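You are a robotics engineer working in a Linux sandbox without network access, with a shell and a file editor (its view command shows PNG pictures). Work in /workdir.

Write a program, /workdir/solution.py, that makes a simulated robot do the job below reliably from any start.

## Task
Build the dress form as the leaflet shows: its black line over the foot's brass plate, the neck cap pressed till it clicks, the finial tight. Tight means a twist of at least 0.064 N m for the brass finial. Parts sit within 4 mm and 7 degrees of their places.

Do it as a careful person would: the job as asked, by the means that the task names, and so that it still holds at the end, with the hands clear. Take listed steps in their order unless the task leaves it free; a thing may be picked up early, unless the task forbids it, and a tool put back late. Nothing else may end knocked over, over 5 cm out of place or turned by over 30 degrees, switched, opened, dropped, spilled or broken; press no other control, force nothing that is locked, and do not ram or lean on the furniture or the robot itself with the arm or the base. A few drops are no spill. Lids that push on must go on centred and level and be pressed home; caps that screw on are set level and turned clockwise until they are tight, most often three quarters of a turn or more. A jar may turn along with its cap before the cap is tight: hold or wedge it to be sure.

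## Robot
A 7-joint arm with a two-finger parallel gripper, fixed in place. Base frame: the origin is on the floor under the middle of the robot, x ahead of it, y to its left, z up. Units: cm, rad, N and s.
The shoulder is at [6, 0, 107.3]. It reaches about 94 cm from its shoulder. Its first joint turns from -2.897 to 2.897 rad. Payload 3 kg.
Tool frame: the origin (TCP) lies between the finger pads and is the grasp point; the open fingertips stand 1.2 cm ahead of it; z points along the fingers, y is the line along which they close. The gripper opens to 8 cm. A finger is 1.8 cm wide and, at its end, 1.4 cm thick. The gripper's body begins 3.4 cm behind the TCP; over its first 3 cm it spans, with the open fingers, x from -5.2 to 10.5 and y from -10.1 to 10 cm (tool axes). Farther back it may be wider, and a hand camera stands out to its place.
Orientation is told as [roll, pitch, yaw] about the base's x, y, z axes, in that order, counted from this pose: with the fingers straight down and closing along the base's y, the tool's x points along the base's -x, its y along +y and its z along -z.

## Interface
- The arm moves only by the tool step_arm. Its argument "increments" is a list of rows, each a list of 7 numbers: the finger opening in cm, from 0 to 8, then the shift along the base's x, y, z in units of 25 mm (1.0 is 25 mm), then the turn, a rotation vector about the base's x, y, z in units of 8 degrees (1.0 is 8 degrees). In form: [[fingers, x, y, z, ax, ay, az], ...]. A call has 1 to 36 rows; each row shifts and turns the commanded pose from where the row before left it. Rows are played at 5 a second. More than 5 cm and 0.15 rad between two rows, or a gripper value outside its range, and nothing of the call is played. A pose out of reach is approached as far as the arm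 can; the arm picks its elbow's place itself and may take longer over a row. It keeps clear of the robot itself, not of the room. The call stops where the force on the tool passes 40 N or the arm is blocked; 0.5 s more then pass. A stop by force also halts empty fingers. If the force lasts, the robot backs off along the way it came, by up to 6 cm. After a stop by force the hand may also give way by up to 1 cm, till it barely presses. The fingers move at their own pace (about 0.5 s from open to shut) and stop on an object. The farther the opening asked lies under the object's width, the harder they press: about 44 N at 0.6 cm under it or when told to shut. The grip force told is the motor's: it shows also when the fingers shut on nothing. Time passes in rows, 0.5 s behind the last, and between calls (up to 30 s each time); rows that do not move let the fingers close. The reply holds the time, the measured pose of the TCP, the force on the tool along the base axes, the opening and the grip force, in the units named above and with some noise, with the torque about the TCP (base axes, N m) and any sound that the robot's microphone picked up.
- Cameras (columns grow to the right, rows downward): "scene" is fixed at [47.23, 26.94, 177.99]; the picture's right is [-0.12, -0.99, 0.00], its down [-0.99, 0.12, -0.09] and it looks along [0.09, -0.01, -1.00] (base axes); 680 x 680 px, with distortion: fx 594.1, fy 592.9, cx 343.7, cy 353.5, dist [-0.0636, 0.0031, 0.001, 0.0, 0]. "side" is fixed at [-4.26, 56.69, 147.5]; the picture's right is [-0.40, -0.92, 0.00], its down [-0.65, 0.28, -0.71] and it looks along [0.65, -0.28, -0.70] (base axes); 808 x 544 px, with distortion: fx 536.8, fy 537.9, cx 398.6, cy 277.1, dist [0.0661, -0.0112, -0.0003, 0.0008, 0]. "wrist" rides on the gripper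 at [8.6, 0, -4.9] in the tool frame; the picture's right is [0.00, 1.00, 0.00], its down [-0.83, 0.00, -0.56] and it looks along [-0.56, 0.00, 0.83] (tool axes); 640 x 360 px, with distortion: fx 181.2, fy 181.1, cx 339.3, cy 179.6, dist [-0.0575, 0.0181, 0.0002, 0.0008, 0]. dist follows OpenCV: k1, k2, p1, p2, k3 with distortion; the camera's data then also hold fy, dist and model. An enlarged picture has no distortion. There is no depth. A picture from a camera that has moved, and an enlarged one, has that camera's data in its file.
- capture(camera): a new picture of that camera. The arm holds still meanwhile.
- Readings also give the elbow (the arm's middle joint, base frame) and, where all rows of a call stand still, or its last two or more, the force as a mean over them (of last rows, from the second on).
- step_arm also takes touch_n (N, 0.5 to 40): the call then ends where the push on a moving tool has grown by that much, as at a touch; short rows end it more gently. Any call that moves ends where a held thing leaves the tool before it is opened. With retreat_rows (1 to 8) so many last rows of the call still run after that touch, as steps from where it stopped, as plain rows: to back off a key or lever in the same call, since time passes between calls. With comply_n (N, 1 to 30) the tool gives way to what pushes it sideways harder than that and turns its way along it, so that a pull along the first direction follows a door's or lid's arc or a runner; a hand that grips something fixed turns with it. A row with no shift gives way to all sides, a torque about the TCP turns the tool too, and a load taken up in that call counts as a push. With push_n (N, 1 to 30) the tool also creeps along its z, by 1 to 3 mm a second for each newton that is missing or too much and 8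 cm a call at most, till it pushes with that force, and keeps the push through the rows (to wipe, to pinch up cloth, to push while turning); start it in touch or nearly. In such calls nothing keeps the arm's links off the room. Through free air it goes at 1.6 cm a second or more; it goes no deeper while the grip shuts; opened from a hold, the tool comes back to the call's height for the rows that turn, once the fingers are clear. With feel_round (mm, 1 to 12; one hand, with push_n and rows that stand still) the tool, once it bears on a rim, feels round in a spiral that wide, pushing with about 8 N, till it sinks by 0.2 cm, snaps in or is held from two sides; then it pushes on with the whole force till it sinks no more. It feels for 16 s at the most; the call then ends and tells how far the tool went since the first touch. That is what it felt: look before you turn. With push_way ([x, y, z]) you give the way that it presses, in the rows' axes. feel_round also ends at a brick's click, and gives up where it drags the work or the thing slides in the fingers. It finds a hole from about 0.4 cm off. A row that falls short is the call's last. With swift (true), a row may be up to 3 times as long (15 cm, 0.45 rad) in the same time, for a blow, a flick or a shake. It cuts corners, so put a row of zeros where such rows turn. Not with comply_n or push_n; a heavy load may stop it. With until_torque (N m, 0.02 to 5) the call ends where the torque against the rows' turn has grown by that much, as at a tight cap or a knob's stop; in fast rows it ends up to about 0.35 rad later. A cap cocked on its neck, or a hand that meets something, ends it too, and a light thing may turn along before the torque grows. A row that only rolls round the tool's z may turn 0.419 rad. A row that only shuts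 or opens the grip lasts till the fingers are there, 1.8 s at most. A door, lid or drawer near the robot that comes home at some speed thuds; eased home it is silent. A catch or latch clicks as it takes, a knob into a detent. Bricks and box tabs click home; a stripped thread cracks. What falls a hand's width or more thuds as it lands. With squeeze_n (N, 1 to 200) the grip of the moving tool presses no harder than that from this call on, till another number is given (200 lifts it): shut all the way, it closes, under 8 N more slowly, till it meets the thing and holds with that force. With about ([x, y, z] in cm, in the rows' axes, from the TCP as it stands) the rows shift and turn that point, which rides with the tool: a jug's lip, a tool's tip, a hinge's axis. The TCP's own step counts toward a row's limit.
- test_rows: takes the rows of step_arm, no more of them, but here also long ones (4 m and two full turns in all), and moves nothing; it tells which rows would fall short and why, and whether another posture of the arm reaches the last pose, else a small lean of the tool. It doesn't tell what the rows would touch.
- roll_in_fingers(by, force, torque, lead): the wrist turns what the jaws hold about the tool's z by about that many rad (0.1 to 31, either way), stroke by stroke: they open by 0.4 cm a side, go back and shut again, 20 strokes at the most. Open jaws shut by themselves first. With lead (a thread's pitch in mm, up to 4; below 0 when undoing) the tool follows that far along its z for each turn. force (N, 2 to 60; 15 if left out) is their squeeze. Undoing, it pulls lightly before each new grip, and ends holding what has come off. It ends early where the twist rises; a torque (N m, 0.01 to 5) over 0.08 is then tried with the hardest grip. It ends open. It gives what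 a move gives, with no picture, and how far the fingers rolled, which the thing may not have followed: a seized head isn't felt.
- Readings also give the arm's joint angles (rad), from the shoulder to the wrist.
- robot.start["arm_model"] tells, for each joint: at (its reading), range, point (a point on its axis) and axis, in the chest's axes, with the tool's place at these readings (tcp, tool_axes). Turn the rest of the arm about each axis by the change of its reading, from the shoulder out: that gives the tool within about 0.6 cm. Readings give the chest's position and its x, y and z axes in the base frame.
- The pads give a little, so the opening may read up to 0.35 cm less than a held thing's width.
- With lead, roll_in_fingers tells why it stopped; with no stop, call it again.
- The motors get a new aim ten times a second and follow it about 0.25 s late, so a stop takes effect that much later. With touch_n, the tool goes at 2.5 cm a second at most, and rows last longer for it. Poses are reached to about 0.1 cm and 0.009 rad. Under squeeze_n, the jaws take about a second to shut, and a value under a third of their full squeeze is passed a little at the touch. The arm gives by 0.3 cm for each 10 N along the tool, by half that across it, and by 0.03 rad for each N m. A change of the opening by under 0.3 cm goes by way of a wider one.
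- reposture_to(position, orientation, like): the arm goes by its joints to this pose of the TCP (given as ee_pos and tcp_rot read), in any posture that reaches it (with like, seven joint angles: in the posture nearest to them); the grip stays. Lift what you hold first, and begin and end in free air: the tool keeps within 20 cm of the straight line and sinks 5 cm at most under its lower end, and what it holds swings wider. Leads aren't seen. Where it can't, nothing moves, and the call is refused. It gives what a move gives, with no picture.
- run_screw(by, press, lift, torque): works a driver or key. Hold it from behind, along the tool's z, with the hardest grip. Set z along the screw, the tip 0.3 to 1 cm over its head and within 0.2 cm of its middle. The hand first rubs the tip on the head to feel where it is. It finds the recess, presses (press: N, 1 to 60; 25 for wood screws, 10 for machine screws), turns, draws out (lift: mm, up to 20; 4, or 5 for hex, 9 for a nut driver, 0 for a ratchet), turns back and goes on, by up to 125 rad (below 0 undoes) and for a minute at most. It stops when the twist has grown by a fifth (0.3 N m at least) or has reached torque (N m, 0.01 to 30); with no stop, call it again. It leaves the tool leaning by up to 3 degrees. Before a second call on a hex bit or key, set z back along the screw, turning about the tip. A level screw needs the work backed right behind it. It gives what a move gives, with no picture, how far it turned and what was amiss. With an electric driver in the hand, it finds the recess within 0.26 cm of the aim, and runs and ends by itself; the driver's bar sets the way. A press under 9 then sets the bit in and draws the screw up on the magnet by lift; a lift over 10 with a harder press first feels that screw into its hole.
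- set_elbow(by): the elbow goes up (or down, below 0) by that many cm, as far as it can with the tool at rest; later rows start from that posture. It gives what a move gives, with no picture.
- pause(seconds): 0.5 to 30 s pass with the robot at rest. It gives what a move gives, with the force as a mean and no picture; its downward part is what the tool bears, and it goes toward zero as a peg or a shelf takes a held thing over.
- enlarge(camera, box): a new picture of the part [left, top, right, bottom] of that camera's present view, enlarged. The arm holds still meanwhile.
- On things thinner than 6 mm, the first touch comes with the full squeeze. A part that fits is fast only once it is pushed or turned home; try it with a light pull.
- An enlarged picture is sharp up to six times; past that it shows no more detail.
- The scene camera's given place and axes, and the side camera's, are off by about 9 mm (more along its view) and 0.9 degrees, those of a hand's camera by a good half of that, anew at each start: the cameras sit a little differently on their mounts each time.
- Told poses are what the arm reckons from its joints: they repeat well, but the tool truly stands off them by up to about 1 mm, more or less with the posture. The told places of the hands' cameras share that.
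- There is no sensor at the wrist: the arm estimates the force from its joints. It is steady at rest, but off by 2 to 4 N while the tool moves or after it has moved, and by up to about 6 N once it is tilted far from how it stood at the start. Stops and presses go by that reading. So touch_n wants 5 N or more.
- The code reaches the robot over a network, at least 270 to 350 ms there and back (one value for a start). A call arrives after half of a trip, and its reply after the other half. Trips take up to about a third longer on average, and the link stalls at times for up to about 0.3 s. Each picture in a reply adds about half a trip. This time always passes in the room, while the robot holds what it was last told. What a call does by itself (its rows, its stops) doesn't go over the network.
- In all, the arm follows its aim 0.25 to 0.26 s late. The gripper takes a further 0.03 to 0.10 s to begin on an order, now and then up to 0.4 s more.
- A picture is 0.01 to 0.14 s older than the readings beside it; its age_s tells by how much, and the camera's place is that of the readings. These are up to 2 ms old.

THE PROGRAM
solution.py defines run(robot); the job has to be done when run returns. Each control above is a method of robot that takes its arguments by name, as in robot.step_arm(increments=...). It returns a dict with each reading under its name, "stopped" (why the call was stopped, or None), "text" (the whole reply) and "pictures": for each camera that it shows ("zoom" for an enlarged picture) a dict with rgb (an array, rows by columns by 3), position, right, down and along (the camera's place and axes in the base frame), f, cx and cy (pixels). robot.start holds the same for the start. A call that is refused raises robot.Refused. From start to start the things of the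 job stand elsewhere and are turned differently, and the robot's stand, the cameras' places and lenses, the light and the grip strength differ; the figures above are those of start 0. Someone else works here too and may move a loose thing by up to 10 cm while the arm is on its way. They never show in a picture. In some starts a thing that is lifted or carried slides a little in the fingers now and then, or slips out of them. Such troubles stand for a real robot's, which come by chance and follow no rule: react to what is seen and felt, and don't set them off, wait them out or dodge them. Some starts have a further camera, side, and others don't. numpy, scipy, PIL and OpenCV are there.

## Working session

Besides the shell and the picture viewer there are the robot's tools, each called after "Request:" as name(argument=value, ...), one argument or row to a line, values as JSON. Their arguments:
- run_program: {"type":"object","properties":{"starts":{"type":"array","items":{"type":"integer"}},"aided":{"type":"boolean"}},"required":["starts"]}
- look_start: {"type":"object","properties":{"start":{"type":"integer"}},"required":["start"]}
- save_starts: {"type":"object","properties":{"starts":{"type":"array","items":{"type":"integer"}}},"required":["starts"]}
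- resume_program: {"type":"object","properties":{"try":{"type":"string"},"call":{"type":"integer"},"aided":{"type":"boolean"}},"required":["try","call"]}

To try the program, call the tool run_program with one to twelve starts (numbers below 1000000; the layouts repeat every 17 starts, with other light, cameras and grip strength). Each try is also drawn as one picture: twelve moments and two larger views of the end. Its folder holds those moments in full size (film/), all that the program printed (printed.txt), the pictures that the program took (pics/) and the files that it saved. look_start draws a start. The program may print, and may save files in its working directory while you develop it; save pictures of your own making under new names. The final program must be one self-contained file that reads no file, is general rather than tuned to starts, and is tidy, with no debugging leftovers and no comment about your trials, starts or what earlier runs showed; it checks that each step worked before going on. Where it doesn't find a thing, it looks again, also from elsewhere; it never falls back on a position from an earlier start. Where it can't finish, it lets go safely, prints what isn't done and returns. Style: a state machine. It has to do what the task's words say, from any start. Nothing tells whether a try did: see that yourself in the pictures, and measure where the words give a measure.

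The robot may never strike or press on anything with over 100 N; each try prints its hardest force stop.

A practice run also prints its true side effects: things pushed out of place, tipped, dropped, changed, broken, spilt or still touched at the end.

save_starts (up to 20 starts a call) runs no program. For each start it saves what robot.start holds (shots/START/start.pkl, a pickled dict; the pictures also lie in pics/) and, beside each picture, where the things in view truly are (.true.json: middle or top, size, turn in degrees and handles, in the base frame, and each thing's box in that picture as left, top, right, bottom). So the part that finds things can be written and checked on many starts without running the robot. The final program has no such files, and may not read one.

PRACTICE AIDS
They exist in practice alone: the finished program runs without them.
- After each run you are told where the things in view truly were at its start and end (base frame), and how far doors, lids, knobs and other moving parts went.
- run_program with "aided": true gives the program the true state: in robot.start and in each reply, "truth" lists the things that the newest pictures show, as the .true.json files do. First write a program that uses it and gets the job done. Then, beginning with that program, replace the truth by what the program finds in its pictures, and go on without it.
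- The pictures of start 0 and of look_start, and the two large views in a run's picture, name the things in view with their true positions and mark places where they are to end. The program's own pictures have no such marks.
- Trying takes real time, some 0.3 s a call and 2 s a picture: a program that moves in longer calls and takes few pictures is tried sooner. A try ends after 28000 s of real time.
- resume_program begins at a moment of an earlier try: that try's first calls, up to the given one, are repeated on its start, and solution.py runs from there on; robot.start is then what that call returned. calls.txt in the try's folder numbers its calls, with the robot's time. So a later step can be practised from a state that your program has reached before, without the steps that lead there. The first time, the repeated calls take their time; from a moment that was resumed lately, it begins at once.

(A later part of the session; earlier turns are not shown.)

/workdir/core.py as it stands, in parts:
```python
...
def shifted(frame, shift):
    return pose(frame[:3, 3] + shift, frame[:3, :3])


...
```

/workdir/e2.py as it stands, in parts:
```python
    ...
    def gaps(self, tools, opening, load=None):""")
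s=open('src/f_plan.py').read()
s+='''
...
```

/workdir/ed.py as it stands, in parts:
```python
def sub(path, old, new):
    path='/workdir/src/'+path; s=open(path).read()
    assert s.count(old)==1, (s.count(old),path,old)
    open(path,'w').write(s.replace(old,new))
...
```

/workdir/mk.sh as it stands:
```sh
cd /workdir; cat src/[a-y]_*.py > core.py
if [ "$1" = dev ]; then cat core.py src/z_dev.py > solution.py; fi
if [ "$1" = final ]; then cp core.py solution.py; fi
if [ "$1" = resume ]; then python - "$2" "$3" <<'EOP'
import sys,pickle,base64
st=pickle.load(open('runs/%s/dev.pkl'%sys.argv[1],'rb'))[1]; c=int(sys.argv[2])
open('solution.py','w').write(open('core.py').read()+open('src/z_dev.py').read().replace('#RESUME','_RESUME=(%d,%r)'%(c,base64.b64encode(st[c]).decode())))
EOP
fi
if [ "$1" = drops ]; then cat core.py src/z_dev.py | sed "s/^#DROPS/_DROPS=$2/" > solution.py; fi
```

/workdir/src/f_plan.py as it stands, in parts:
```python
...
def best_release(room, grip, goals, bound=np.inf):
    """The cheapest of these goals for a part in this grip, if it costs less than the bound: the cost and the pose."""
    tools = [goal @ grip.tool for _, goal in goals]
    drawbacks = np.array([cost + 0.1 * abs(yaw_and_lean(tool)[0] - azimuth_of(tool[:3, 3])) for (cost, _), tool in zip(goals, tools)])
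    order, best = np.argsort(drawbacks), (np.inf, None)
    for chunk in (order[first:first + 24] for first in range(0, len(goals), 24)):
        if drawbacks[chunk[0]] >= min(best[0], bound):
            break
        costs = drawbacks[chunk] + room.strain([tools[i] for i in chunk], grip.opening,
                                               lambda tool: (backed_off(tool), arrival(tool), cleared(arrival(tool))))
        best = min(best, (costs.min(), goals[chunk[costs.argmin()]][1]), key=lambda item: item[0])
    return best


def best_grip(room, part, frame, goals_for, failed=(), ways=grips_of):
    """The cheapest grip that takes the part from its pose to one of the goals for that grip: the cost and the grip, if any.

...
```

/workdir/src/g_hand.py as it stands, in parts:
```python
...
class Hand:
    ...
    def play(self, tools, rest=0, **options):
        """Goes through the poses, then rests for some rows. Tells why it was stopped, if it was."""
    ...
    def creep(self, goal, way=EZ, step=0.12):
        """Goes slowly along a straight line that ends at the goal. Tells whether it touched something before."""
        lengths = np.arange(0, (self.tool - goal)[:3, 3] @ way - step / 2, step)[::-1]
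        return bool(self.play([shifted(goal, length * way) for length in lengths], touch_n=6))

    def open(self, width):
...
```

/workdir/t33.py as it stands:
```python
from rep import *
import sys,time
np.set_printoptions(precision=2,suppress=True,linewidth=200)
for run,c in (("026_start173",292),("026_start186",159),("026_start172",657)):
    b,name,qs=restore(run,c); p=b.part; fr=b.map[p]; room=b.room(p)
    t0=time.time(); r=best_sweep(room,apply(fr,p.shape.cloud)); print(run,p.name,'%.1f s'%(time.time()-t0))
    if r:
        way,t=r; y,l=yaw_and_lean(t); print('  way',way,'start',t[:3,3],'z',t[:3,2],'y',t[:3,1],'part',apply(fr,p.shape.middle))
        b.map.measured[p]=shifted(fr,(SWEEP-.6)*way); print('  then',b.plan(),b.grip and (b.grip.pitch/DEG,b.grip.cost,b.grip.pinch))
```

```bash
cd /workdir && cat ed.py && cp -r src src_bak5 && python - <<'E'
from ed import *
sub('src/g_hand.py','''        """Goes slowly along a straight line that ends at the goal. Tells whether it touched something before."""
        lengths = np.arange(0, (self.tool - goal)[:3, 3] @ way - step / 2, step)[::-1]
        return bool(self.play([shifted(goal, length * way) for length in lengths], touch_n=6))
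''','''        """Goes slowly along a straight line that ends at the goal. Tells whether something held it back."""
        lengths = np.arange(0, (self.tool - goal)[:3, 3] @ way - step / 2, step)[::-1]
        stopped = self.play([shifted(goal, length * way) for length in lengths], touch_n=6)
        return bool(stopped or (self.tool - goal)[:3, 3] @ way > 0.3)
''')
sub('src/f_plan.py','''    return best



def sweeps_of''','''    return best


def sweeps_of''')
E
sh mk.sh dev; python t33.py; grep -n "^== #15[0-9]\|^== #16[0-9]" runs/026_start186/log.txt; grep -n "^== #28[0-9]\|^== #29[0-9]" runs/026_start173/log.txt
```

```text
def sub(path, old, new):
    path='/workdir/src/'+path; s=open(path).read()
    assert s.count(old)==1, (s.count(old),path,old)
    open(path,'w').write(s.replace(old,new))
def block(path, start, end, new):
    path='/workdir/src/'+path; s=open(path).read()
    a=s.index(start); b=s.index(end,a) if end else len(s)
    open(path,'w').write(s[:a]+new+s[b:])
026_start173 waist section 1.0 s
  way [-0.38 -0.92  0.  ] start [46.33 31.14 78.07] z [-0.   -0.74 -0.67] y [-1.  0.  0.] part [44.26 24.66 76.87]
  then State.GRASP (np.float64(-123.5561306747522), np.float64(0.982677551789632), True)
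026_start186 post 1.7 s
  way [-0.71  0.71  0.  ] start [77.22 24.7  76.27] z [ 0.  0. -1.] y [0. 1. 0.] part [75.27 26.7  74.93]
  then State.GRASP (np.float64(-78.0), np.float64(5.467997903664486), False)
026_start172 neck cap 3.8 s
82:== #150 t=298 real 425 INSPECT post  j3 -0.10 dq 0.13 
85:== #159 t=352 real 470 PLAN post  j3 0.07 dq 0.10 
86:== #159 t=352 real 472 CHOOSE post staging j3 0.07 dq 0.10 
87:== #159 t=352 real 472 INSPECT post  j3 0.07 dq 0.10 
90:== #165 t=374 real 505 PLAN post  j3 -0.04 dq 0.03 
91:== #165 t=374 real 510 CHOOSE post staging j3 -0.04 dq 0.03 
92:== #165 t=374 real 510 INSPECT post  j3 -0.04 dq 0.03 
153:== #292 t=563 real 710 PLAN waist section  j3 0.04 dq 0.04 
154:== #292 t=563 real 712 CHOOSE waist section  j3 0.04 dq 0.04 
155:== #292 t=563 real 712 INSPECT waist section  j3 0.04 dq 0.04 
160:== #296 t=582 real 742 PLAN waist section  j3 0.02 dq 0.03 
161:== #296 t=582 real 743 CHOOSE waist section  j3 0.02 dq 0.03 
162:== #296 t=582 real 743 INSPECT waist section  j3 0.02 dq 0.03 Traceback (most recent call last):
  File "<stdin>", line 2, in <module>
  File "/workdir/ed.py", line 2, in sub
    path='/workdir/src/'+path; s=open(path).read()
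                                 ~~~~^^^^^^
FileNotFoundError: [Errno 2] No such file or directory: '/workdir/src/src/g_hand.py'
Traceback (most recent call last):
  File "/workdir/t33.py", line 8, in <module>
    way,t=r; y,l=yaw_and_lean(t); print('  way',way,'start',t[:3,3],'z',t[:3,2],'y',t[:3,1],'part',apply(fr,p.shape.middle))
                 ~~~~~~~~~~~~^^^
  File "/workdir/solution.py", line 874, in yaw_and_lean
    middle = azimuth_of(tool[:3, 3]) + WRIST_MIDDLE
                        ~~~~^^^^^^^
TypeError: 'NoneType' object is not subscriptable
```

```bash
cd /workdir && python - <<'E'
from ed import *
sub('g_hand.py','''        """Goes slowly along a straight line that ends at the goal. Tells whether it touched something before."""
        lengths = np.arange(0, (self.tool - goal)[:3, 3] @ way - step / 2, step)[::-1]
        return bool(self.play([shifted(goal, length * way) for length in lengths], touch_n=6))
''','''        """Goes slowly along a straight line that ends at the goal. Tells whether something held it back."""
        lengths = np.arange(0, (self.tool - goal)[:3, 3] @ way - step / 2, step)[::-1]
        stopped = self.play([shifted(goal, length * way) for length in lengths], touch_n=6)
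        return bool(stopped or (self.tool - goal)[:3, 3] @ way > 0.3)
''')
sub('f_plan.py','''    return best



def sweeps_of''','''    return best


def sweeps_of''')
E
sh mk.sh resume 026_start186 159; python -c "import solution"; sed -n 150,162p runs/026_start186/calls.txt | cut -c1-150
```

```text
150 303.5 s enlarge
151 331.6 s step_arm
152 333.1 s reposture_to
153 339.5 s step_arm
154 341.0 s reposture_to
155 341.4 s enlarge
156 349.5 s step_arm
157 351.0 s reposture_to
158 352.5 s step_arm
159 352.9 s enlarge
160 362.9 s step_arm
161 363.3 s enlarge
162 371.4 s step_arm
```

Request:
resume_program(
  try="026_start186",
  call=159,
)

```text
start 186: the program ran to its end; ended at 1265 s after 368 calls; force stops 0; side effects: none; picture: runs/030_start186/film.png
truly, at the start (base frame, cm): dress form foot middle [58.4, 26.2, 75.2], turned 73.0 degrees; pin cushion middle [33.1, 39.3, 75.7], turned -164.0 degrees; turned post middle [47.2, 41.5, 79.6], turned -45.0 degrees; oval plate middle [54.7, 40.5, 76.2], turned 53.0 degrees; hip section middle [84.6, 7.9, 78.2], turned -132.0 degrees; waist section middle [33.6, 54.2, 78.1], turned -77.0 degrees; bust section middle [50.5, 14.5, 77.1], turned -63.0 degrees; shoulder section middle [50.0, 61.1, 77.9], turned 13.0 degrees; neck cap middle [75.4, -4.9, 75.9], turned -59.0 degrees; brass finial middle [59.1, -1.3, 75.1], turned -48.0 degrees; dress form parts board middle [78.9, 8.3, 74.4], turned -45.0 degrees
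truly, at the end (base frame, cm): dress form foot middle [58.4, 26.2, 75.2], turned 73.0 degrees; pin cushion middle [58.4, 26.2, 77.3], turned 63.0 degrees; turned post middle [58.4, 26.2, 79.5], turned 73.0 degrees; oval plate middle [58.4, 26.1, 84.0], turned -106.0 degrees; hip section middle [58.2, 26.2, 86.9], turned 72.0 degrees; waist section middle [58.3, 26.2, 91.6], turned 72.0 degrees; bust section middle [58.7, 26.1, 96.0], turned 74.0 degrees; shoulder section middle [58.5, 26.2, 100.4], turned 73.0 degrees; neck cap middle [58.4, 26.3, 104.2], turned 165.0 degrees; brass finial middle [58.4, 26.3, 105.8], turned -29.0 degrees
oval plate, seat: it did not go onto its seat
The dress form is built.
real 1132 s, clock 1265, calls 527
```

```bash
cd /workdir && sed -n 1,95p runs/030_start186/log.txt | cut -c1-220
```

```text
== #160 t=0 real 0 INSPECT post  j3 0.00 dq 1.75 
   recognise post 0.79 [0.79] moved [ 0.09 -0.04 -0.12]  cpu 3.7
   recognise post 0.78 [0.84 0.73] moved [-0.05  0.    0.06]  cpu 6.4
== #166 t=366 real 20 PLAN post  j3 -0.04 dq 0.03 
== #166 t=366 real 21 SWEEP post  j3 -0.04 dq 0.03 
     #170 step_arm {'touch_n': 6} [77.2, 24.71, 76.28] F [-0.3, 0.0, -0.2] open 0.0 
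   creep from [-0.05 -0.08  4.47] to [-0.03  0.03  0.04] turn [-0.17 -0.    0.29]
     #171 step_arm {'touch_n': 6} [72.3, 29.72, 76.29] F [1.5, -0.6, -3.4] open 0.0 
   creep from [ 4.92 -4.92  0.04] to [0.02 0.09 0.05] turn [ 0.11  0.11 -0.  ]
== #172 t=394 real 39 CHOOSE post  j3 0.01 dq 0.01 
== #172 t=394 real 39 INSPECT post  j3 0.01 dq 0.01 
   recognise post 0.83 [0.83] moved [ 0.33 -0.86 -0.19]  cpu 3.6
   recognise post 0.80 [0.81 0.79] moved [-0.16  0.01  0.17]  cpu 5.7
== #179 t=408 real 58 PLAN post  j3 0.04 dq 0.02 
== #179 t=408 real 60 GRASP post staging j3 0.04 dq 0.02 grip pitch 78 cost 5.5
   fit grasp post [0.8] moved [-0.01  0.01 -0.03] -0.4 
     #184 step_arm {'touch_n': 6} [69.18, 29.24, 75.67] F [-0.6, -0.3, -1.5] open 4.0 
   creep from [-0.18 -0.56  2.89] to [ 0.03 -0.03  0.06] turn [ 0.12  0.16 -0.29]
     #185 step_arm {'squeeze_n': 40} [69.18, 29.23, 75.67] F [-0.8, -0.2, -1.7] open 1.68 
== #186 t=428 real 74 CARRY post staging j3 -0.03 dq 0.05 
   in_hand 0.79 shift [0.07 0.01 0.12] turn [-0.19  0.07 -0.24] 
== #189 t=438 real 85 PUT_ASIDE post staging j3 0.14 dq 0.10 lean 0
   in_hand 0.83 shift [-0.01  0.    0.  ] turn [-0.17 -0.    0.07] 
     #192 step_arm {'touch_n': 6} [70.04, 6.61, 81.55] F [-0.1, -3.6, -0.2] open 1.68 stopped in row 11: the force on the tool changed by as much as was asked; the commanded pose now lies on the row's line, as far along 
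   creep from [0.03 0.02 2.18] to [ 0.02 -0.01  1.22] turn [ 0.16 -0.05  0.02]
== #194 t=448 real 95 CHOOSE post staging j3 0.14 dq 0.09 
== #194 t=448 real 95 INSPECT post  j3 0.14 dq 0.09 
   recognise post 0.74 [0.74] moved [ 0.01 -0.17 -0.15]  cpu 0.2
   recognise post 0.71 [0.71 0.71] moved [-0.02  0.1   0.14]  cpu 0.3
== #200 t=461 real 107 PLAN post  j3 0.14 dq 0.15 
== #200 t=461 real 107 GRASP post  j3 0.14 dq 0.15 grip pitch -0 cost 0.0
   fit grasp post [0.75] moved [-0.  0. -0.] -0.1 
     #208 step_arm {'touch_n': 6} [70.51, 7.26, 83.95] F [0.3, 0.3, -1.1] open 3.02 
   creep from [0.   0.03 3.  ] to [ 0.01 -0.   -0.  ] turn [-0.07  0.19 -0.15]
     #209 step_arm {'squeeze_n': 40} [70.51, 7.25, 83.97] F [0.7, 0.7, -1.1] open 0.84 
== #210 t=483 real 125 CARRY post  j3 0.18 dq 0.18 
   in_hand 0.78 shift [ 0.01 -0.04  0.11] turn [ 0.24  0.19 -0.14] 
== #213 t=489 real 132 SEAT post  j3 0.03 dq 0.03 
   in_hand 0.72 shift [-0.02  0.05  1.17] turn [-0.59 -0.22 -0.37] 
   fit seat foot [0.79] moved [-0.04 -0.01 -0.02] 0.5 
     #221 step_arm {'touch_n': 6} [58.43, 26.23, 85.03] F [-0.4, 0.5, -0.3] open 0.78 stopped in row 36: the force on the tool changed by as much as was asked; the commanded pose now lies on the row's line, as far along 
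   creep from [-0.06 -0.    4.36] to [0.08 0.05 0.34] turn [ 0.02 -0.05 -0.19]
== #223 t=509 real 153 INSPECT post  j3 0.02 dq 0.02 
   recognise post 0.70 [0.7] moved [-0.02  0.08  0.14]  cpu 3.4
   recognise post 0.71 [0.76 0.65] moved [-0.01 -0.14  0.05]  cpu 0.4
== #228 t=520 real 165 CHOOSE post  j3 0.01 dq 0.01 
== #228 t=520 real 165 INSPECT oval plate  j3 0.01 dq 0.01 
   recognise oval plate 0.89 [0.89] moved [-0.17 -0.29  0.1 ]  cpu 0.2
   recognise oval plate 0.86 [0.88 0.83] moved [ 0.03 -0.03  0.04]  cpu 0.3
== #232 t=529 real 173 PLAN oval plate  j3 0.20 dq 0.20 
== #232 t=529 real 173 GRASP oval plate  j3 0.20 dq 0.20 grip pitch 0 cost 0.0
   fit grasp oval plate [0.84] moved [-0.    0.01 -0.02] 0.1 
     #238 step_arm {'touch_n': 6} [54.55, 40.53, 77.03] F [0.7, 0.5, 0.2] open 3.74 
   creep from [ 0.03 -0.07  3.  ] to [-0.06  0.02 -0.03] turn [-0.16 -0.03  0.25]
     #239 step_arm {'squeeze_n': 40} [54.53, 40.55, 77.03] F [0.4, 0.6, -0.3] open 1.58 
== #240 t=543 real 186 CARRY oval plate  j3 0.05 dq 0.05 
   in_hand 0.83 shift [ 0.05 -0.02  0.04] turn [ 0.5   1.19 -0.38] 
== #244 t=552 real 203 SEAT oval plate  j3 -0.12 dq 0.12 
   in_hand 0.87 shift [-0.01  0.    0.  ] turn [ 0.03 -0.39  0.35] 
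   fit seat post [0.76] moved [-0.04  0.02  0.1 ] -0.4 
     #252 step_arm {'touch_n': 6} [58.4, 26.26, 86.51] F [0.6, 0.0, -0.1] open 1.55 stopped in row 7: the force on the tool changed by as much as was asked; the commanded pose now lies on the row's line, as far along as 
   creep from [-0.02  0.02  2.45] to [0.03 0.06 2.06] turn [-0.02  0.3   0.05]
     #253 step_arm {'push_n': 10} [58.5, 26.29, 86.48] F [-2.0, 1.6, 10.5] open 1.55 
     #254 step_arm {'push_n': 10, 'feel_round': 4} [58.52, 26.46, 86.51] F [0.6, -0.4, 5.5] open 1.55 the tool went since the first touch: [0.02, 0.15, 0.01]
PRINT oval plate, seat: it did not go onto its seat
== #254 t=583 real 262 RECOVER oval plate  j3 -0.10 dq 0.10 
== #255 t=584 real 265 CARRY oval plate  j3 -0.10 dq 0.10 
   in_hand 0.86 shift [ 0.31 -0.    0.11] turn [-0.35 -0.2   0.23] 
== #257 t=586 real 270 SEAT oval plate  j3 -0.08 dq 0.08 
   in_hand 0.87 shift [ 0. -0.  0.] turn [-0.11 -0.24  0.04] 
   fit seat post [0.76] moved [ 0.02 -0.01  0.08] -0.3 
     #265 step_arm {'touch_n': 6} [58.53, 26.55, 84.92] F [0.3, 0.2, 0.7] open 1.55 stopped in row 20: the force on the tool changed by as much as was asked; the commanded pose now lies on the row's line, as far along as
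   creep from [-0.03  0.02  2.38] to [0.07 0.05 0.36] turn [ 0.08 -0.21  0.44]
== #267 t=603 real 296 INSPECT oval plate  j3 -0.08 dq 0.08 
   recognise oval plate 0.83 [0.83] moved [-0.02 -0.01  0.1 ]  cpu 0.2
   recognise oval plate 0.80 [0.85 0.75] moved [-0.01 -0.05  0.01]  cpu 0.3
== #271 t=610 real 303 CHOOSE oval plate  j3 0.14 dq 0.14 
== #271 t=610 real 303 INSPECT hip section  j3 0.14 dq 0.14 
   recognise hip section 0.81 [0.81] moved [-0.19 -0.23 -0.38]  cpu 0.2
   rightway 1.16 
   recognise hip section 0.77 [0.77 0.78] moved [-0.03 -0.    0.04]  cpu 0.3
   rightway 2.27 
== #279 t=627 real 318 PLAN hip section  j3 -0.03 dq 0.02 
== #279 t=627 real 318 GRASP hip section  j3 -0.03 dq 0.02 grip pitch -0 cost 0.3
   fit grasp hip section [0.77] moved [-0.03  0.06 -0.02] -0.4 
     #287 step_arm {'touch_n': 6} [84.54, 8.06, 80.97] F [0.4, 0.0, -1.2] open 4.49 
   creep from [-0.03 -0.02  3.  ] to [0.08 0.04 0.04] turn [-0.2  -0.04 -0.13]
     #288 step_arm {'squeeze_n': 40} [84.54, 8.06, 80.97] F [-0.1, 0.5, -0.4] open 2.35 
== #289 t=650 real 339 CARRY hip section  j3 0.08 dq 0.08 
   in_hand 0.75 shift [-0.04 -0.02  0.11] turn [ 0.09 -0.05  0.18] 
== #293 t=660 real 353 SEAT hip section  j3 -0.03 dq 0.03 
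   in_hand 0.78 shift [-0.01 -0.    0.01] turn [-0.05 -0.12 -0.  ] 
   fit seat oval plate [0.88] moved [ 0.06  0.03 -0.03] -0.0 
     #301 step_arm {'touch_n': 6} [58.3, 26.16, 89.63] F [1.1, 1.1, 3.7] open 2.35 
   creep from [0.12 0.05 2.79] to [-0.02 -0.05  0.36] turn [-0.12 -0.26  0.12]
```

View /workdir/runs/030_start186/film.png

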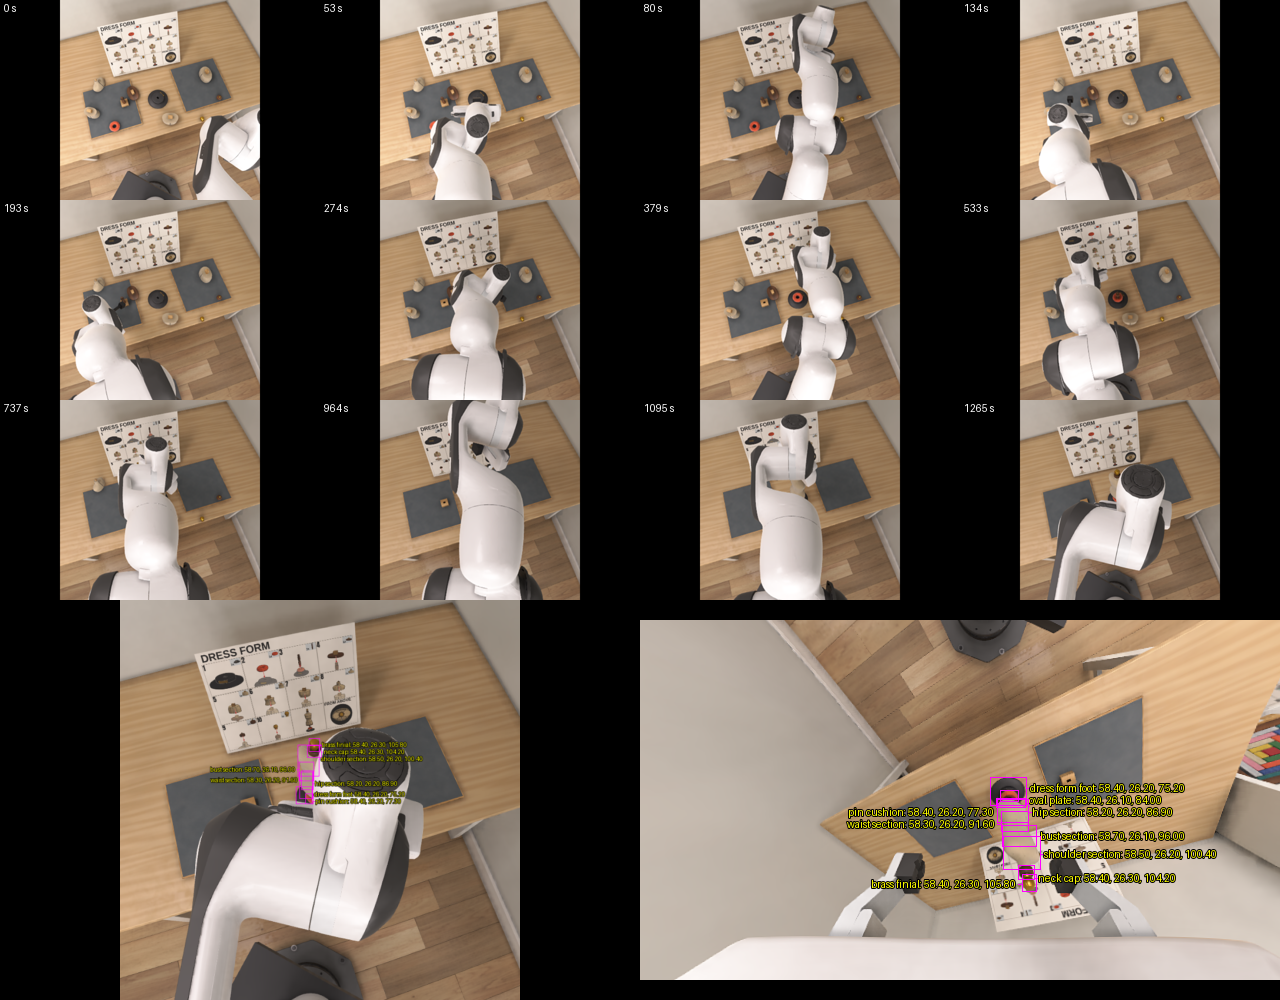

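```bash
cd /workdir && cat src/b_solids.py src/d_fit.py
```

```text
# ---------------------------------------------------------------- solids

def edge_line(start, end, normal_a, normal_b, spacing=0.12):
    """Samples of a straight edge, as rows of point, tangent and the normals of its two faces."""
    start, end = np.asarray(start, float), np.asarray(end, float)
    length = np.linalg.norm(end - start)
    count = int(np.clip(length / spacing, 2, 40))
    margin = min(0.1 / length, 0.25)
    points = start + np.linspace(margin, 1 - margin, count)[:, None] * (end - start)
    return np.stack(np.broadcast_arrays(points, unit(end - start), np.asarray(normal_a, float),
                                        np.asarray(normal_b, float)), axis=1)


def edge_loop(corners, normal):
    """Samples of a closed outline drawn on a flat face."""
    return np.concatenate([edge_line(a, b, normal, normal) for a, b in zip(corners, np.roll(corners, 1, axis=0))])


class Block:
    """A box between two corners, with edges eased by a bevel."""
    skin = None

    def __init__(self, low, high, bevel=0.0, rooted=False):
        self.low, self.high = np.minimum(low, high).astype(float), np.maximum(low, high).astype(float)
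        middle, half = (self.low + self.high) / 2, (self.high - self.low) / 2
        lines = []
        for k, sign_i, sign_j in itertools.product(range(3), (-1, 1), (-1, 1)):
            along, a, b = np.eye(3)[k], sign_i * np.eye(3)[k - 1], sign_j * np.eye(3)[k - 2]
            at_root = rooted and a[2] + b[2] < 0
            point = middle + (a + b) * (half - (0 if at_root else bevel))
            faces = (a + b + EZ,) * 2 if at_root else (a, b)
            lines.append(edge_line(point - along * half, point + along * half, *faces))
        self.edges = np.concatenate(lines)

    def contains(self, points, margin):
        return np.all((points > self.low + margin) & (points < self.high - margin), axis=-1)

    def cloud(self, spacing):
        ticks = [np.linspace(a, b, int(np.ceil((b - a) / spacing)) + 1) for a, b in zip(self.low, self.high)]
        grid = np.stack(np.meshgrid(*ticks), axis=-1).reshape(-1, 3)
        return grid[~self.contains(grid, 1e-6)]


class Loft:
    """A body of oval rings (z, half width, half depth, shift along y), listed from bottom to top.

    Round rings are given as (z, radius); a power over 2 makes the ovals squarer. The rings named in sharp
    show as edges; bore is the radius of a hole along the axis.
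    """
    ANGLES = np.linspace(0, 2 * np.pi, 72, endpoint=False)

    def __init__(self, rings, sharp=(0, -1), bore=0.0, power=2.0):
        rings = np.array([(r[0], r[1], r[1], 0) if len(r) == 2 else (*r, 0)[:4] for r in rings], float)
        self.rings, self.bore, self.power = rings, bore, power
        points, normals, firsts, lasts = [], [], [], []
        for lower, upper in zip(rings, rings[1:]):
            count = int(np.linalg.norm(upper - lower) / 0.17) + 2
            band, tangents = self.circles(np.linspace(lower, upper, count))
            points.append(band)
            normals.append(unit(np.cross(tangents, band[-1] - band[0])))
            firsts.append(normals[-1][0])
            lasts.append(normals[-1][-1])
        self.skin = np.concatenate(points), np.concatenate(normals)
        circles, tangents = self.circles(rings)
        below, above = [-EZ] + lasts, firsts + [EZ]
        self.edges = np.concatenate([np.zeros((0, 4, 3))] + [
            np.stack(np.broadcast_arrays(circles[i], unit(tangents[i]), below[i], above[i]), axis=1) for i in sharp])

    def circles(self, rings):
        z, a, b, y = (column[:, None] for column in rings.T)
        cos, sin = np.cos(self.ANGLES), np.sin(self.ANGLES)
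        swell = (np.abs(cos) ** self.power + np.abs(sin) ** self.power) ** (-1 / self.power)
        points = np.stack(np.broadcast_arrays(a * swell * cos, y + b * swell * sin, z), axis=-1)
        return points, np.roll(points, -1, axis=1) - np.roll(points, 1, axis=1)

    def ring_at(self, z):
        return [np.interp(z, self.rings[:, 0], self.rings[:, k]) for k in (1, 2, 3)]

    def contains(self, points, margin):
        x, y, z = np.moveaxis(points, -1, 0)
        a, b, shift = self.ring_at(z)
        inside = np.abs(x / (a - margin)) ** self.power + np.abs((y - shift) / (b - margin)) ** self.power < 1
        if self.bore:
            inside &= np.hypot(x, y) > self.bore + margin
        return inside & (z > self.rings[0, 0] + margin) & (z < self.rings[-1, 0] - margin)

    def cloud(self, spacing):
        points = self.skin[0].reshape(-1, 3)
        ends = [self.circles(self.rings[[0, -1]] * [1, k, k, 1])[0].reshape(-1, 3) for k in (0.1, 0.4, 0.7)]
        points = np.concatenate([self.circles(self.rings[[0, -1]])[0].reshape(-1, 3), points] + ends)
        return points[np.unique(np.round(points / spacing), axis=0, return_index=True)[1]]

    def horizon(self, eye):
        """The points where rays from the eye graze the skin, with the skin's normals there."""
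        points, normals = self.skin
        facing = np.einsum("ijk,ijk->ij", normals, eye - points)
        found = []
        for axis in (0, 1):
            i, j = np.nonzero(facing * np.roll(facing, -1, axis) < 0)
            if axis == 0:
                i, j = i[i < len(facing) - 1], j[i < len(facing) - 1]
            after = (i + 1, j) if axis == 0 else (i, (j + 1) % facing.shape[1])
            share = (facing[i, j] / (facing[i, j] - facing[after]))[:, None]
            found.append([(1 - share) * grid[i, j] + share * grid[after] for grid in (points, normals)])
        return np.concatenate([f[0] for f in found]), unit(np.concatenate([f[1] for f in found]))


class Shape:
    """Solids and drawn lines that move as one."""
    RAY_STEPS = np.cumsum(np.geomspace(0.12, 0.9, 26))

    def __init__(self, solids, marks=(), spacing=0.6):
        self.solids = solids
        self.edges = np.concatenate([s.edges for s in solids] + list(marks))
        self.cloud = np.concatenate([s.cloud(spacing) for s in solids])
        self.low, self.high = self.cloud.min(axis=0), self.cloud.max(axis=0)
        self.middle = np.array([0, 0, (self.low[2] + self.high[2]) / 2])
        self.width = (self.high - self.low)[:2].min()
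        self.radius = np.linalg.norm(self.cloud - self.middle, axis=1).max()

    def hides(self, points, eye):
        """Whether this shape lies between the points and the eye, all in its own frame."""
        rays = unit(eye - points)
        nearest = np.einsum("ij,ij->i", self.middle - points, rays)
        gap = np.linalg.norm(points + nearest[:, None] * rays - self.middle, axis=1)
        near = np.flatnonzero((gap < self.radius) & (nearest > -self.radius))
        begin = np.maximum(nearest[near] - self.radius, 0)
        samples = points[near, None] + (begin[:, None] + self.RAY_STEPS)[..., None] * rays[near, None]
        hidden = np.zeros(len(points), bool)
        for solid in self.solids:
            hidden[near] |= solid.contains(samples, 0.03).any(axis=1)
        return hidden

    def outline(self, eye):
        """Points of the edges that face the eye, and the normals of the planes through them and the eye."""
        point, tangent, face_a, face_b = np.moveaxis(self.edges, 1, 0)
        ray = unit(eye - point)
        shown = np.maximum(np.einsum("ij,ij->i", face_a, ray), np.einsum("ij,ij->i", face_b, ray)) > 0.05
        found = [(point[shown], unit(np.cross(tangent[shown], ray[shown])))]
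        found += [s.horizon(eye) for s in self.solids if s.skin is not None]
        return np.concatenate([f[0] for f in found]), np.concatenate([f[1] for f in found])


# ---------------------------------------------------------------- fitting shapes to pictures

class View:
    """An undistorted picture with its camera: x to the right, y down, z along the view."""
    FAINT = 0.016

    def __init__(self, picture, camera=None, tool=None):
        self.rgb = picture["rgb"]
        self.f, self.centre = picture["f"], np.array([picture["cx"], picture["cy"]])
        self.size = np.array(self.rgb.shape[1::-1])
        self.camera, self.tool = told_camera(picture) if camera is None else camera, tool
        self.covers = []
        logs = np.log(cv2.GaussianBlur(self.rgb.astype(np.float32), (0, 0), 0.8) + 25)
        self.tones = logs @ np.float32([[1 / 3, 1.5, 0.75], [1 / 3, -1.5, 0.75], [1 / 3, 0, -1.5]])

    @property
    def eye(self):
        return self.camera[:3, 3]

    def project(self, points):
        local = (np.asarray(points, float) - self.eye) @ self.camera[:3, :3]
        return self.centre + self.f * local[..., :2] / np.maximum(local[..., 2:], 1e-3)

    def ground(self, pixels, height):
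        """Where the rays of these pixels meet a level plane."""
        local = (np.asarray(pixels, float) - self.centre) / self.f
        rays = np.concatenate([local, np.ones_like(local[..., :1])], axis=-1) @ self.camera[:3, :3].T
        return self.eye + rays * (height - self.eye[2]) / np.minimum(rays[..., 2:], -1e-3)

    def shows(self, pixels, margin=3):
        return np.all((pixels > margin) & (pixels < self.size - 1 - margin), axis=-1)

    def scale(self, point):
        """Pixels to the cm at this point."""
        return self.f / max((point - self.eye) @ self.camera[:3, 2], 1.0)

    def sample(self, image, pixels):
        pixels = np.asarray(pixels, np.float32)
        return cv2.remap(image, pixels[..., 0], pixels[..., 1], cv2.INTER_LINEAR, borderMode=cv2.BORDER_REPLICATE)

    def hidden(self, points, shape, frame):
        result = np.zeros(len(points), bool)
        for cover, place in [(shape, frame)] + self.covers:
            back = inverse(place)
            result |= cover.hides(apply(back, points), apply(back, self.eye))
        return result

    def outline(self, shape, frame, spacing=5.0):
        """The shape's visible edges, evenly spaced: points, pixels and the edges' normals in the picture.

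        Also gives their share in all the edges that face the camera.
        """
        points, normals = shape.outline(apply(inverse(frame), self.eye))
        points, normals = apply(frame, points), normals @ frame[:3, :3].T
        pixels, across = self.project(points), unit(normals @ self.camera[:3, :2])
        cells = np.floor(pixels / spacing) @ [4, 40960] + np.round(np.arctan2(*across.T) * 4 / np.pi) % 4
        spaced = np.unique(cells, return_index=True)[1]
        keep = spaced[self.shows(pixels[spaced])]
        keep = keep[~self.hidden(points[keep], shape, frame)]
        return points[keep], pixels[keep], across[keep], len(keep) / max(len(spaced), 1)

    def edges_near(self, pixels, across, width):
        """Edges met along the normals: their distances in pixels and strengths from 0 to 1, a row a point.

        Sharp edges count more than the soft ones of shadows.
        """
        reach = int(2.5 * width) + 5
        steps = np.arange(-reach, reach + 1.0)
        line = pixels[:, None] + steps[:, None] * across[:, None]
        side = 1.5 * across[:, None, ::-1] * [1, -1]
        left, middle, right = (self.sample(self.tones, line + k * side) for k in (-1, 0, 1))
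        mean = (left + middle + right) / 3
        change = (mean[:, 2:] - mean[:, :-2]) / 2
        slope = np.linalg.norm(change, axis=-1)
        slanting = np.linalg.norm((right - left)[:, 4:-4], axis=-1) / 3
        before, here, after = slope[:, 2:-4], slope[:, 3:-3], slope[:, 4:-2]
        peak = (here >= before) & (here > after) & (here > 2 * slanting)
        fraction = 0.5 * (before - after) / np.minimum(before - 2 * here + after, -1e-9)
        flanks = ((change[:, :-6] + change[:, 6:]) * change[:, 3:-3]).sum(axis=-1) / (2 * here + 1e-9)
        sharp = np.maximum(here - np.maximum(flanks, 0), 0)
        strength = sharp ** 2 / (sharp ** 2 + self.FAINT ** 2)
        return steps[4:-4] + np.where(peak, fraction, 0), np.where(peak, strength, 0)

    def motion(self, points, across, centre):
        """How far the edges move along their normals, in pixels, for each part of a twist about centre."""
        local = (points - self.eye) @ self.camera[:3, :3]
        depth = local[:, 2:]
        slopes = np.hstack([across, -(across * local[:, :2]).sum(axis=1, keepdims=True) / depth]) * self.f / depth
        slopes = slopes @ self.camera[:3, :3].T
        return np.hstack([slopes, np.cross(points - centre, slopes)])


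def told_camera(picture):
    axes = np.column_stack([picture["right"], picture["down"], picture["along"]])
    return pose(picture["position"], Rotation.from_matrix(axes).as_matrix())


def match(distances, strengths, predicted, width):
    """For each point the likeliest of its edges: the distance to it and a weight."""
    likely = strengths * np.exp(-0.5 * ((distances - predicted[:, None]) / np.reshape(width, (-1, 1))) ** 2)
    rows, best = np.arange(len(likely)), likely.argmax(axis=1)
    return distances[rows, best], likely[rows, best]


def support(shape, frame, views, tolerance=0.05, due=0.35):
    """How well each view's edges bear out this pose, from 0 to 1; less if less than the due share of it is in sight."""
    result = []
    for view in views:
        _, pixels, across, share = view.outline(shape, frame)
        width = max(tolerance * view.scale(frame[:3, 3]), 1.2)
        result.append(match(*view.edges_near(pixels, across, width), np.zeros(len(pixels)), width)[1].mean()
                      * min(share / due, 1) if len(pixels) >= 12 else 0.0)
    return np.array(result)


def narrowing_widths(view, frame, error):
    """Search widths in pixels, from one that spans this error down to the finest."""
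    scale = view.scale(frame[:3, 3])
    widest, finest = max(error * scale, 2.0), max(0.03 * scale, 1.2)
    return [*np.geomspace(widest, finest, int(np.log2(widest / finest)) + 2), finest]


def fit(shape, frame, views, slack, error, pivot=None):
    """Moves the shape, from a pose that is off by about error, till its edges meet those in the views.

    slack tells how far it may move: three lengths and three angles along and about the axes of the pivot,
    which by default are the shape's own, through its middle.
    """
    back = inverse(frame)
    pivot = frame @ pose(shape.middle) if pivot is None else pivot
    axes = np.kron(np.eye(2), pivot[:3, :3])
    stiffness = axes @ np.diag(np.asarray(slack, float) ** -2) @ axes.T
    for width in narrowing_widths(views[0], frame, error):
        centre = apply(frame @ back, pivot[:3, 3])
        found = []
        for view in views:
            points, pixels, across, _ = view.outline(shape, frame)
            if len(points):
                found.append((view.motion(points, across, centre), *view.edges_near(pixels, across, width)))
        if not found:
            break
        motion, distances, strengths = (np.concatenate(column) for column in zip(*found))
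        strayed = np.concatenate([centre - pivot[:3, 3], turn_vector((frame @ back)[:3, :3])])
        twist = np.zeros(6)
        for narrowing in (1.0, 0.85, 0.7, 0.6):
            wanted, weight = match(distances, strengths, motion @ twist, width * narrowing)
            weighted = motion.T * weight / (4 * width ** 2)
            twist = np.linalg.solve(weighted @ motion + stiffness, weighted @ wanted - stiffness @ strayed)
        frame = twisted(frame, twist, centre)
    return frame


def calibrate(shape, frame, views, told, mount):
    """Fits a level thing on the table together with the wrist camera's mount, which lies near the told one."""
    stiffness = np.array([3, 3, 0.05, 0.002, 0.002, 1] + [0.6] * 3 + [0.012] * 3) ** -2.0
    for width in narrowing_widths(views[-1], frame, 0.8) + [1.5] * 2:
        error = inverse(told) @ mount
        strayed = np.r_[0, 0, frame[2, 3] - TABLE, np.cross(EZ, frame[:3, 2]), error[:3, 3], turn_vector(error[:3, :3])]
        matrix, wanted = np.diag(stiffness), -stiffness * strayed
        for view in views:
            points, pixels, across, _ = view.outline(shape, frame)
            distances, weight = match(*view.edges_near(pixels, across, width), np.zeros(len(points)), width)
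            motion = np.hstack([view.motion(points, across, frame[:3, 3]),
                                -view.motion(points, across, view.eye) @ np.kron(np.eye(2), view.camera[:3, :3])])
            weighted = motion.T * weight / (4 * width ** 2)
            matrix, wanted = matrix + weighted @ motion, wanted + weighted @ distances
        change = np.linalg.solve(matrix, wanted)
        frame, mount = twisted(frame, change[:6], frame[:3, 3]), mount @ pose(change[6:9], turn(change[9:]))
        for view in views:
            view.camera = view.tool @ mount
    return frame, mount
```

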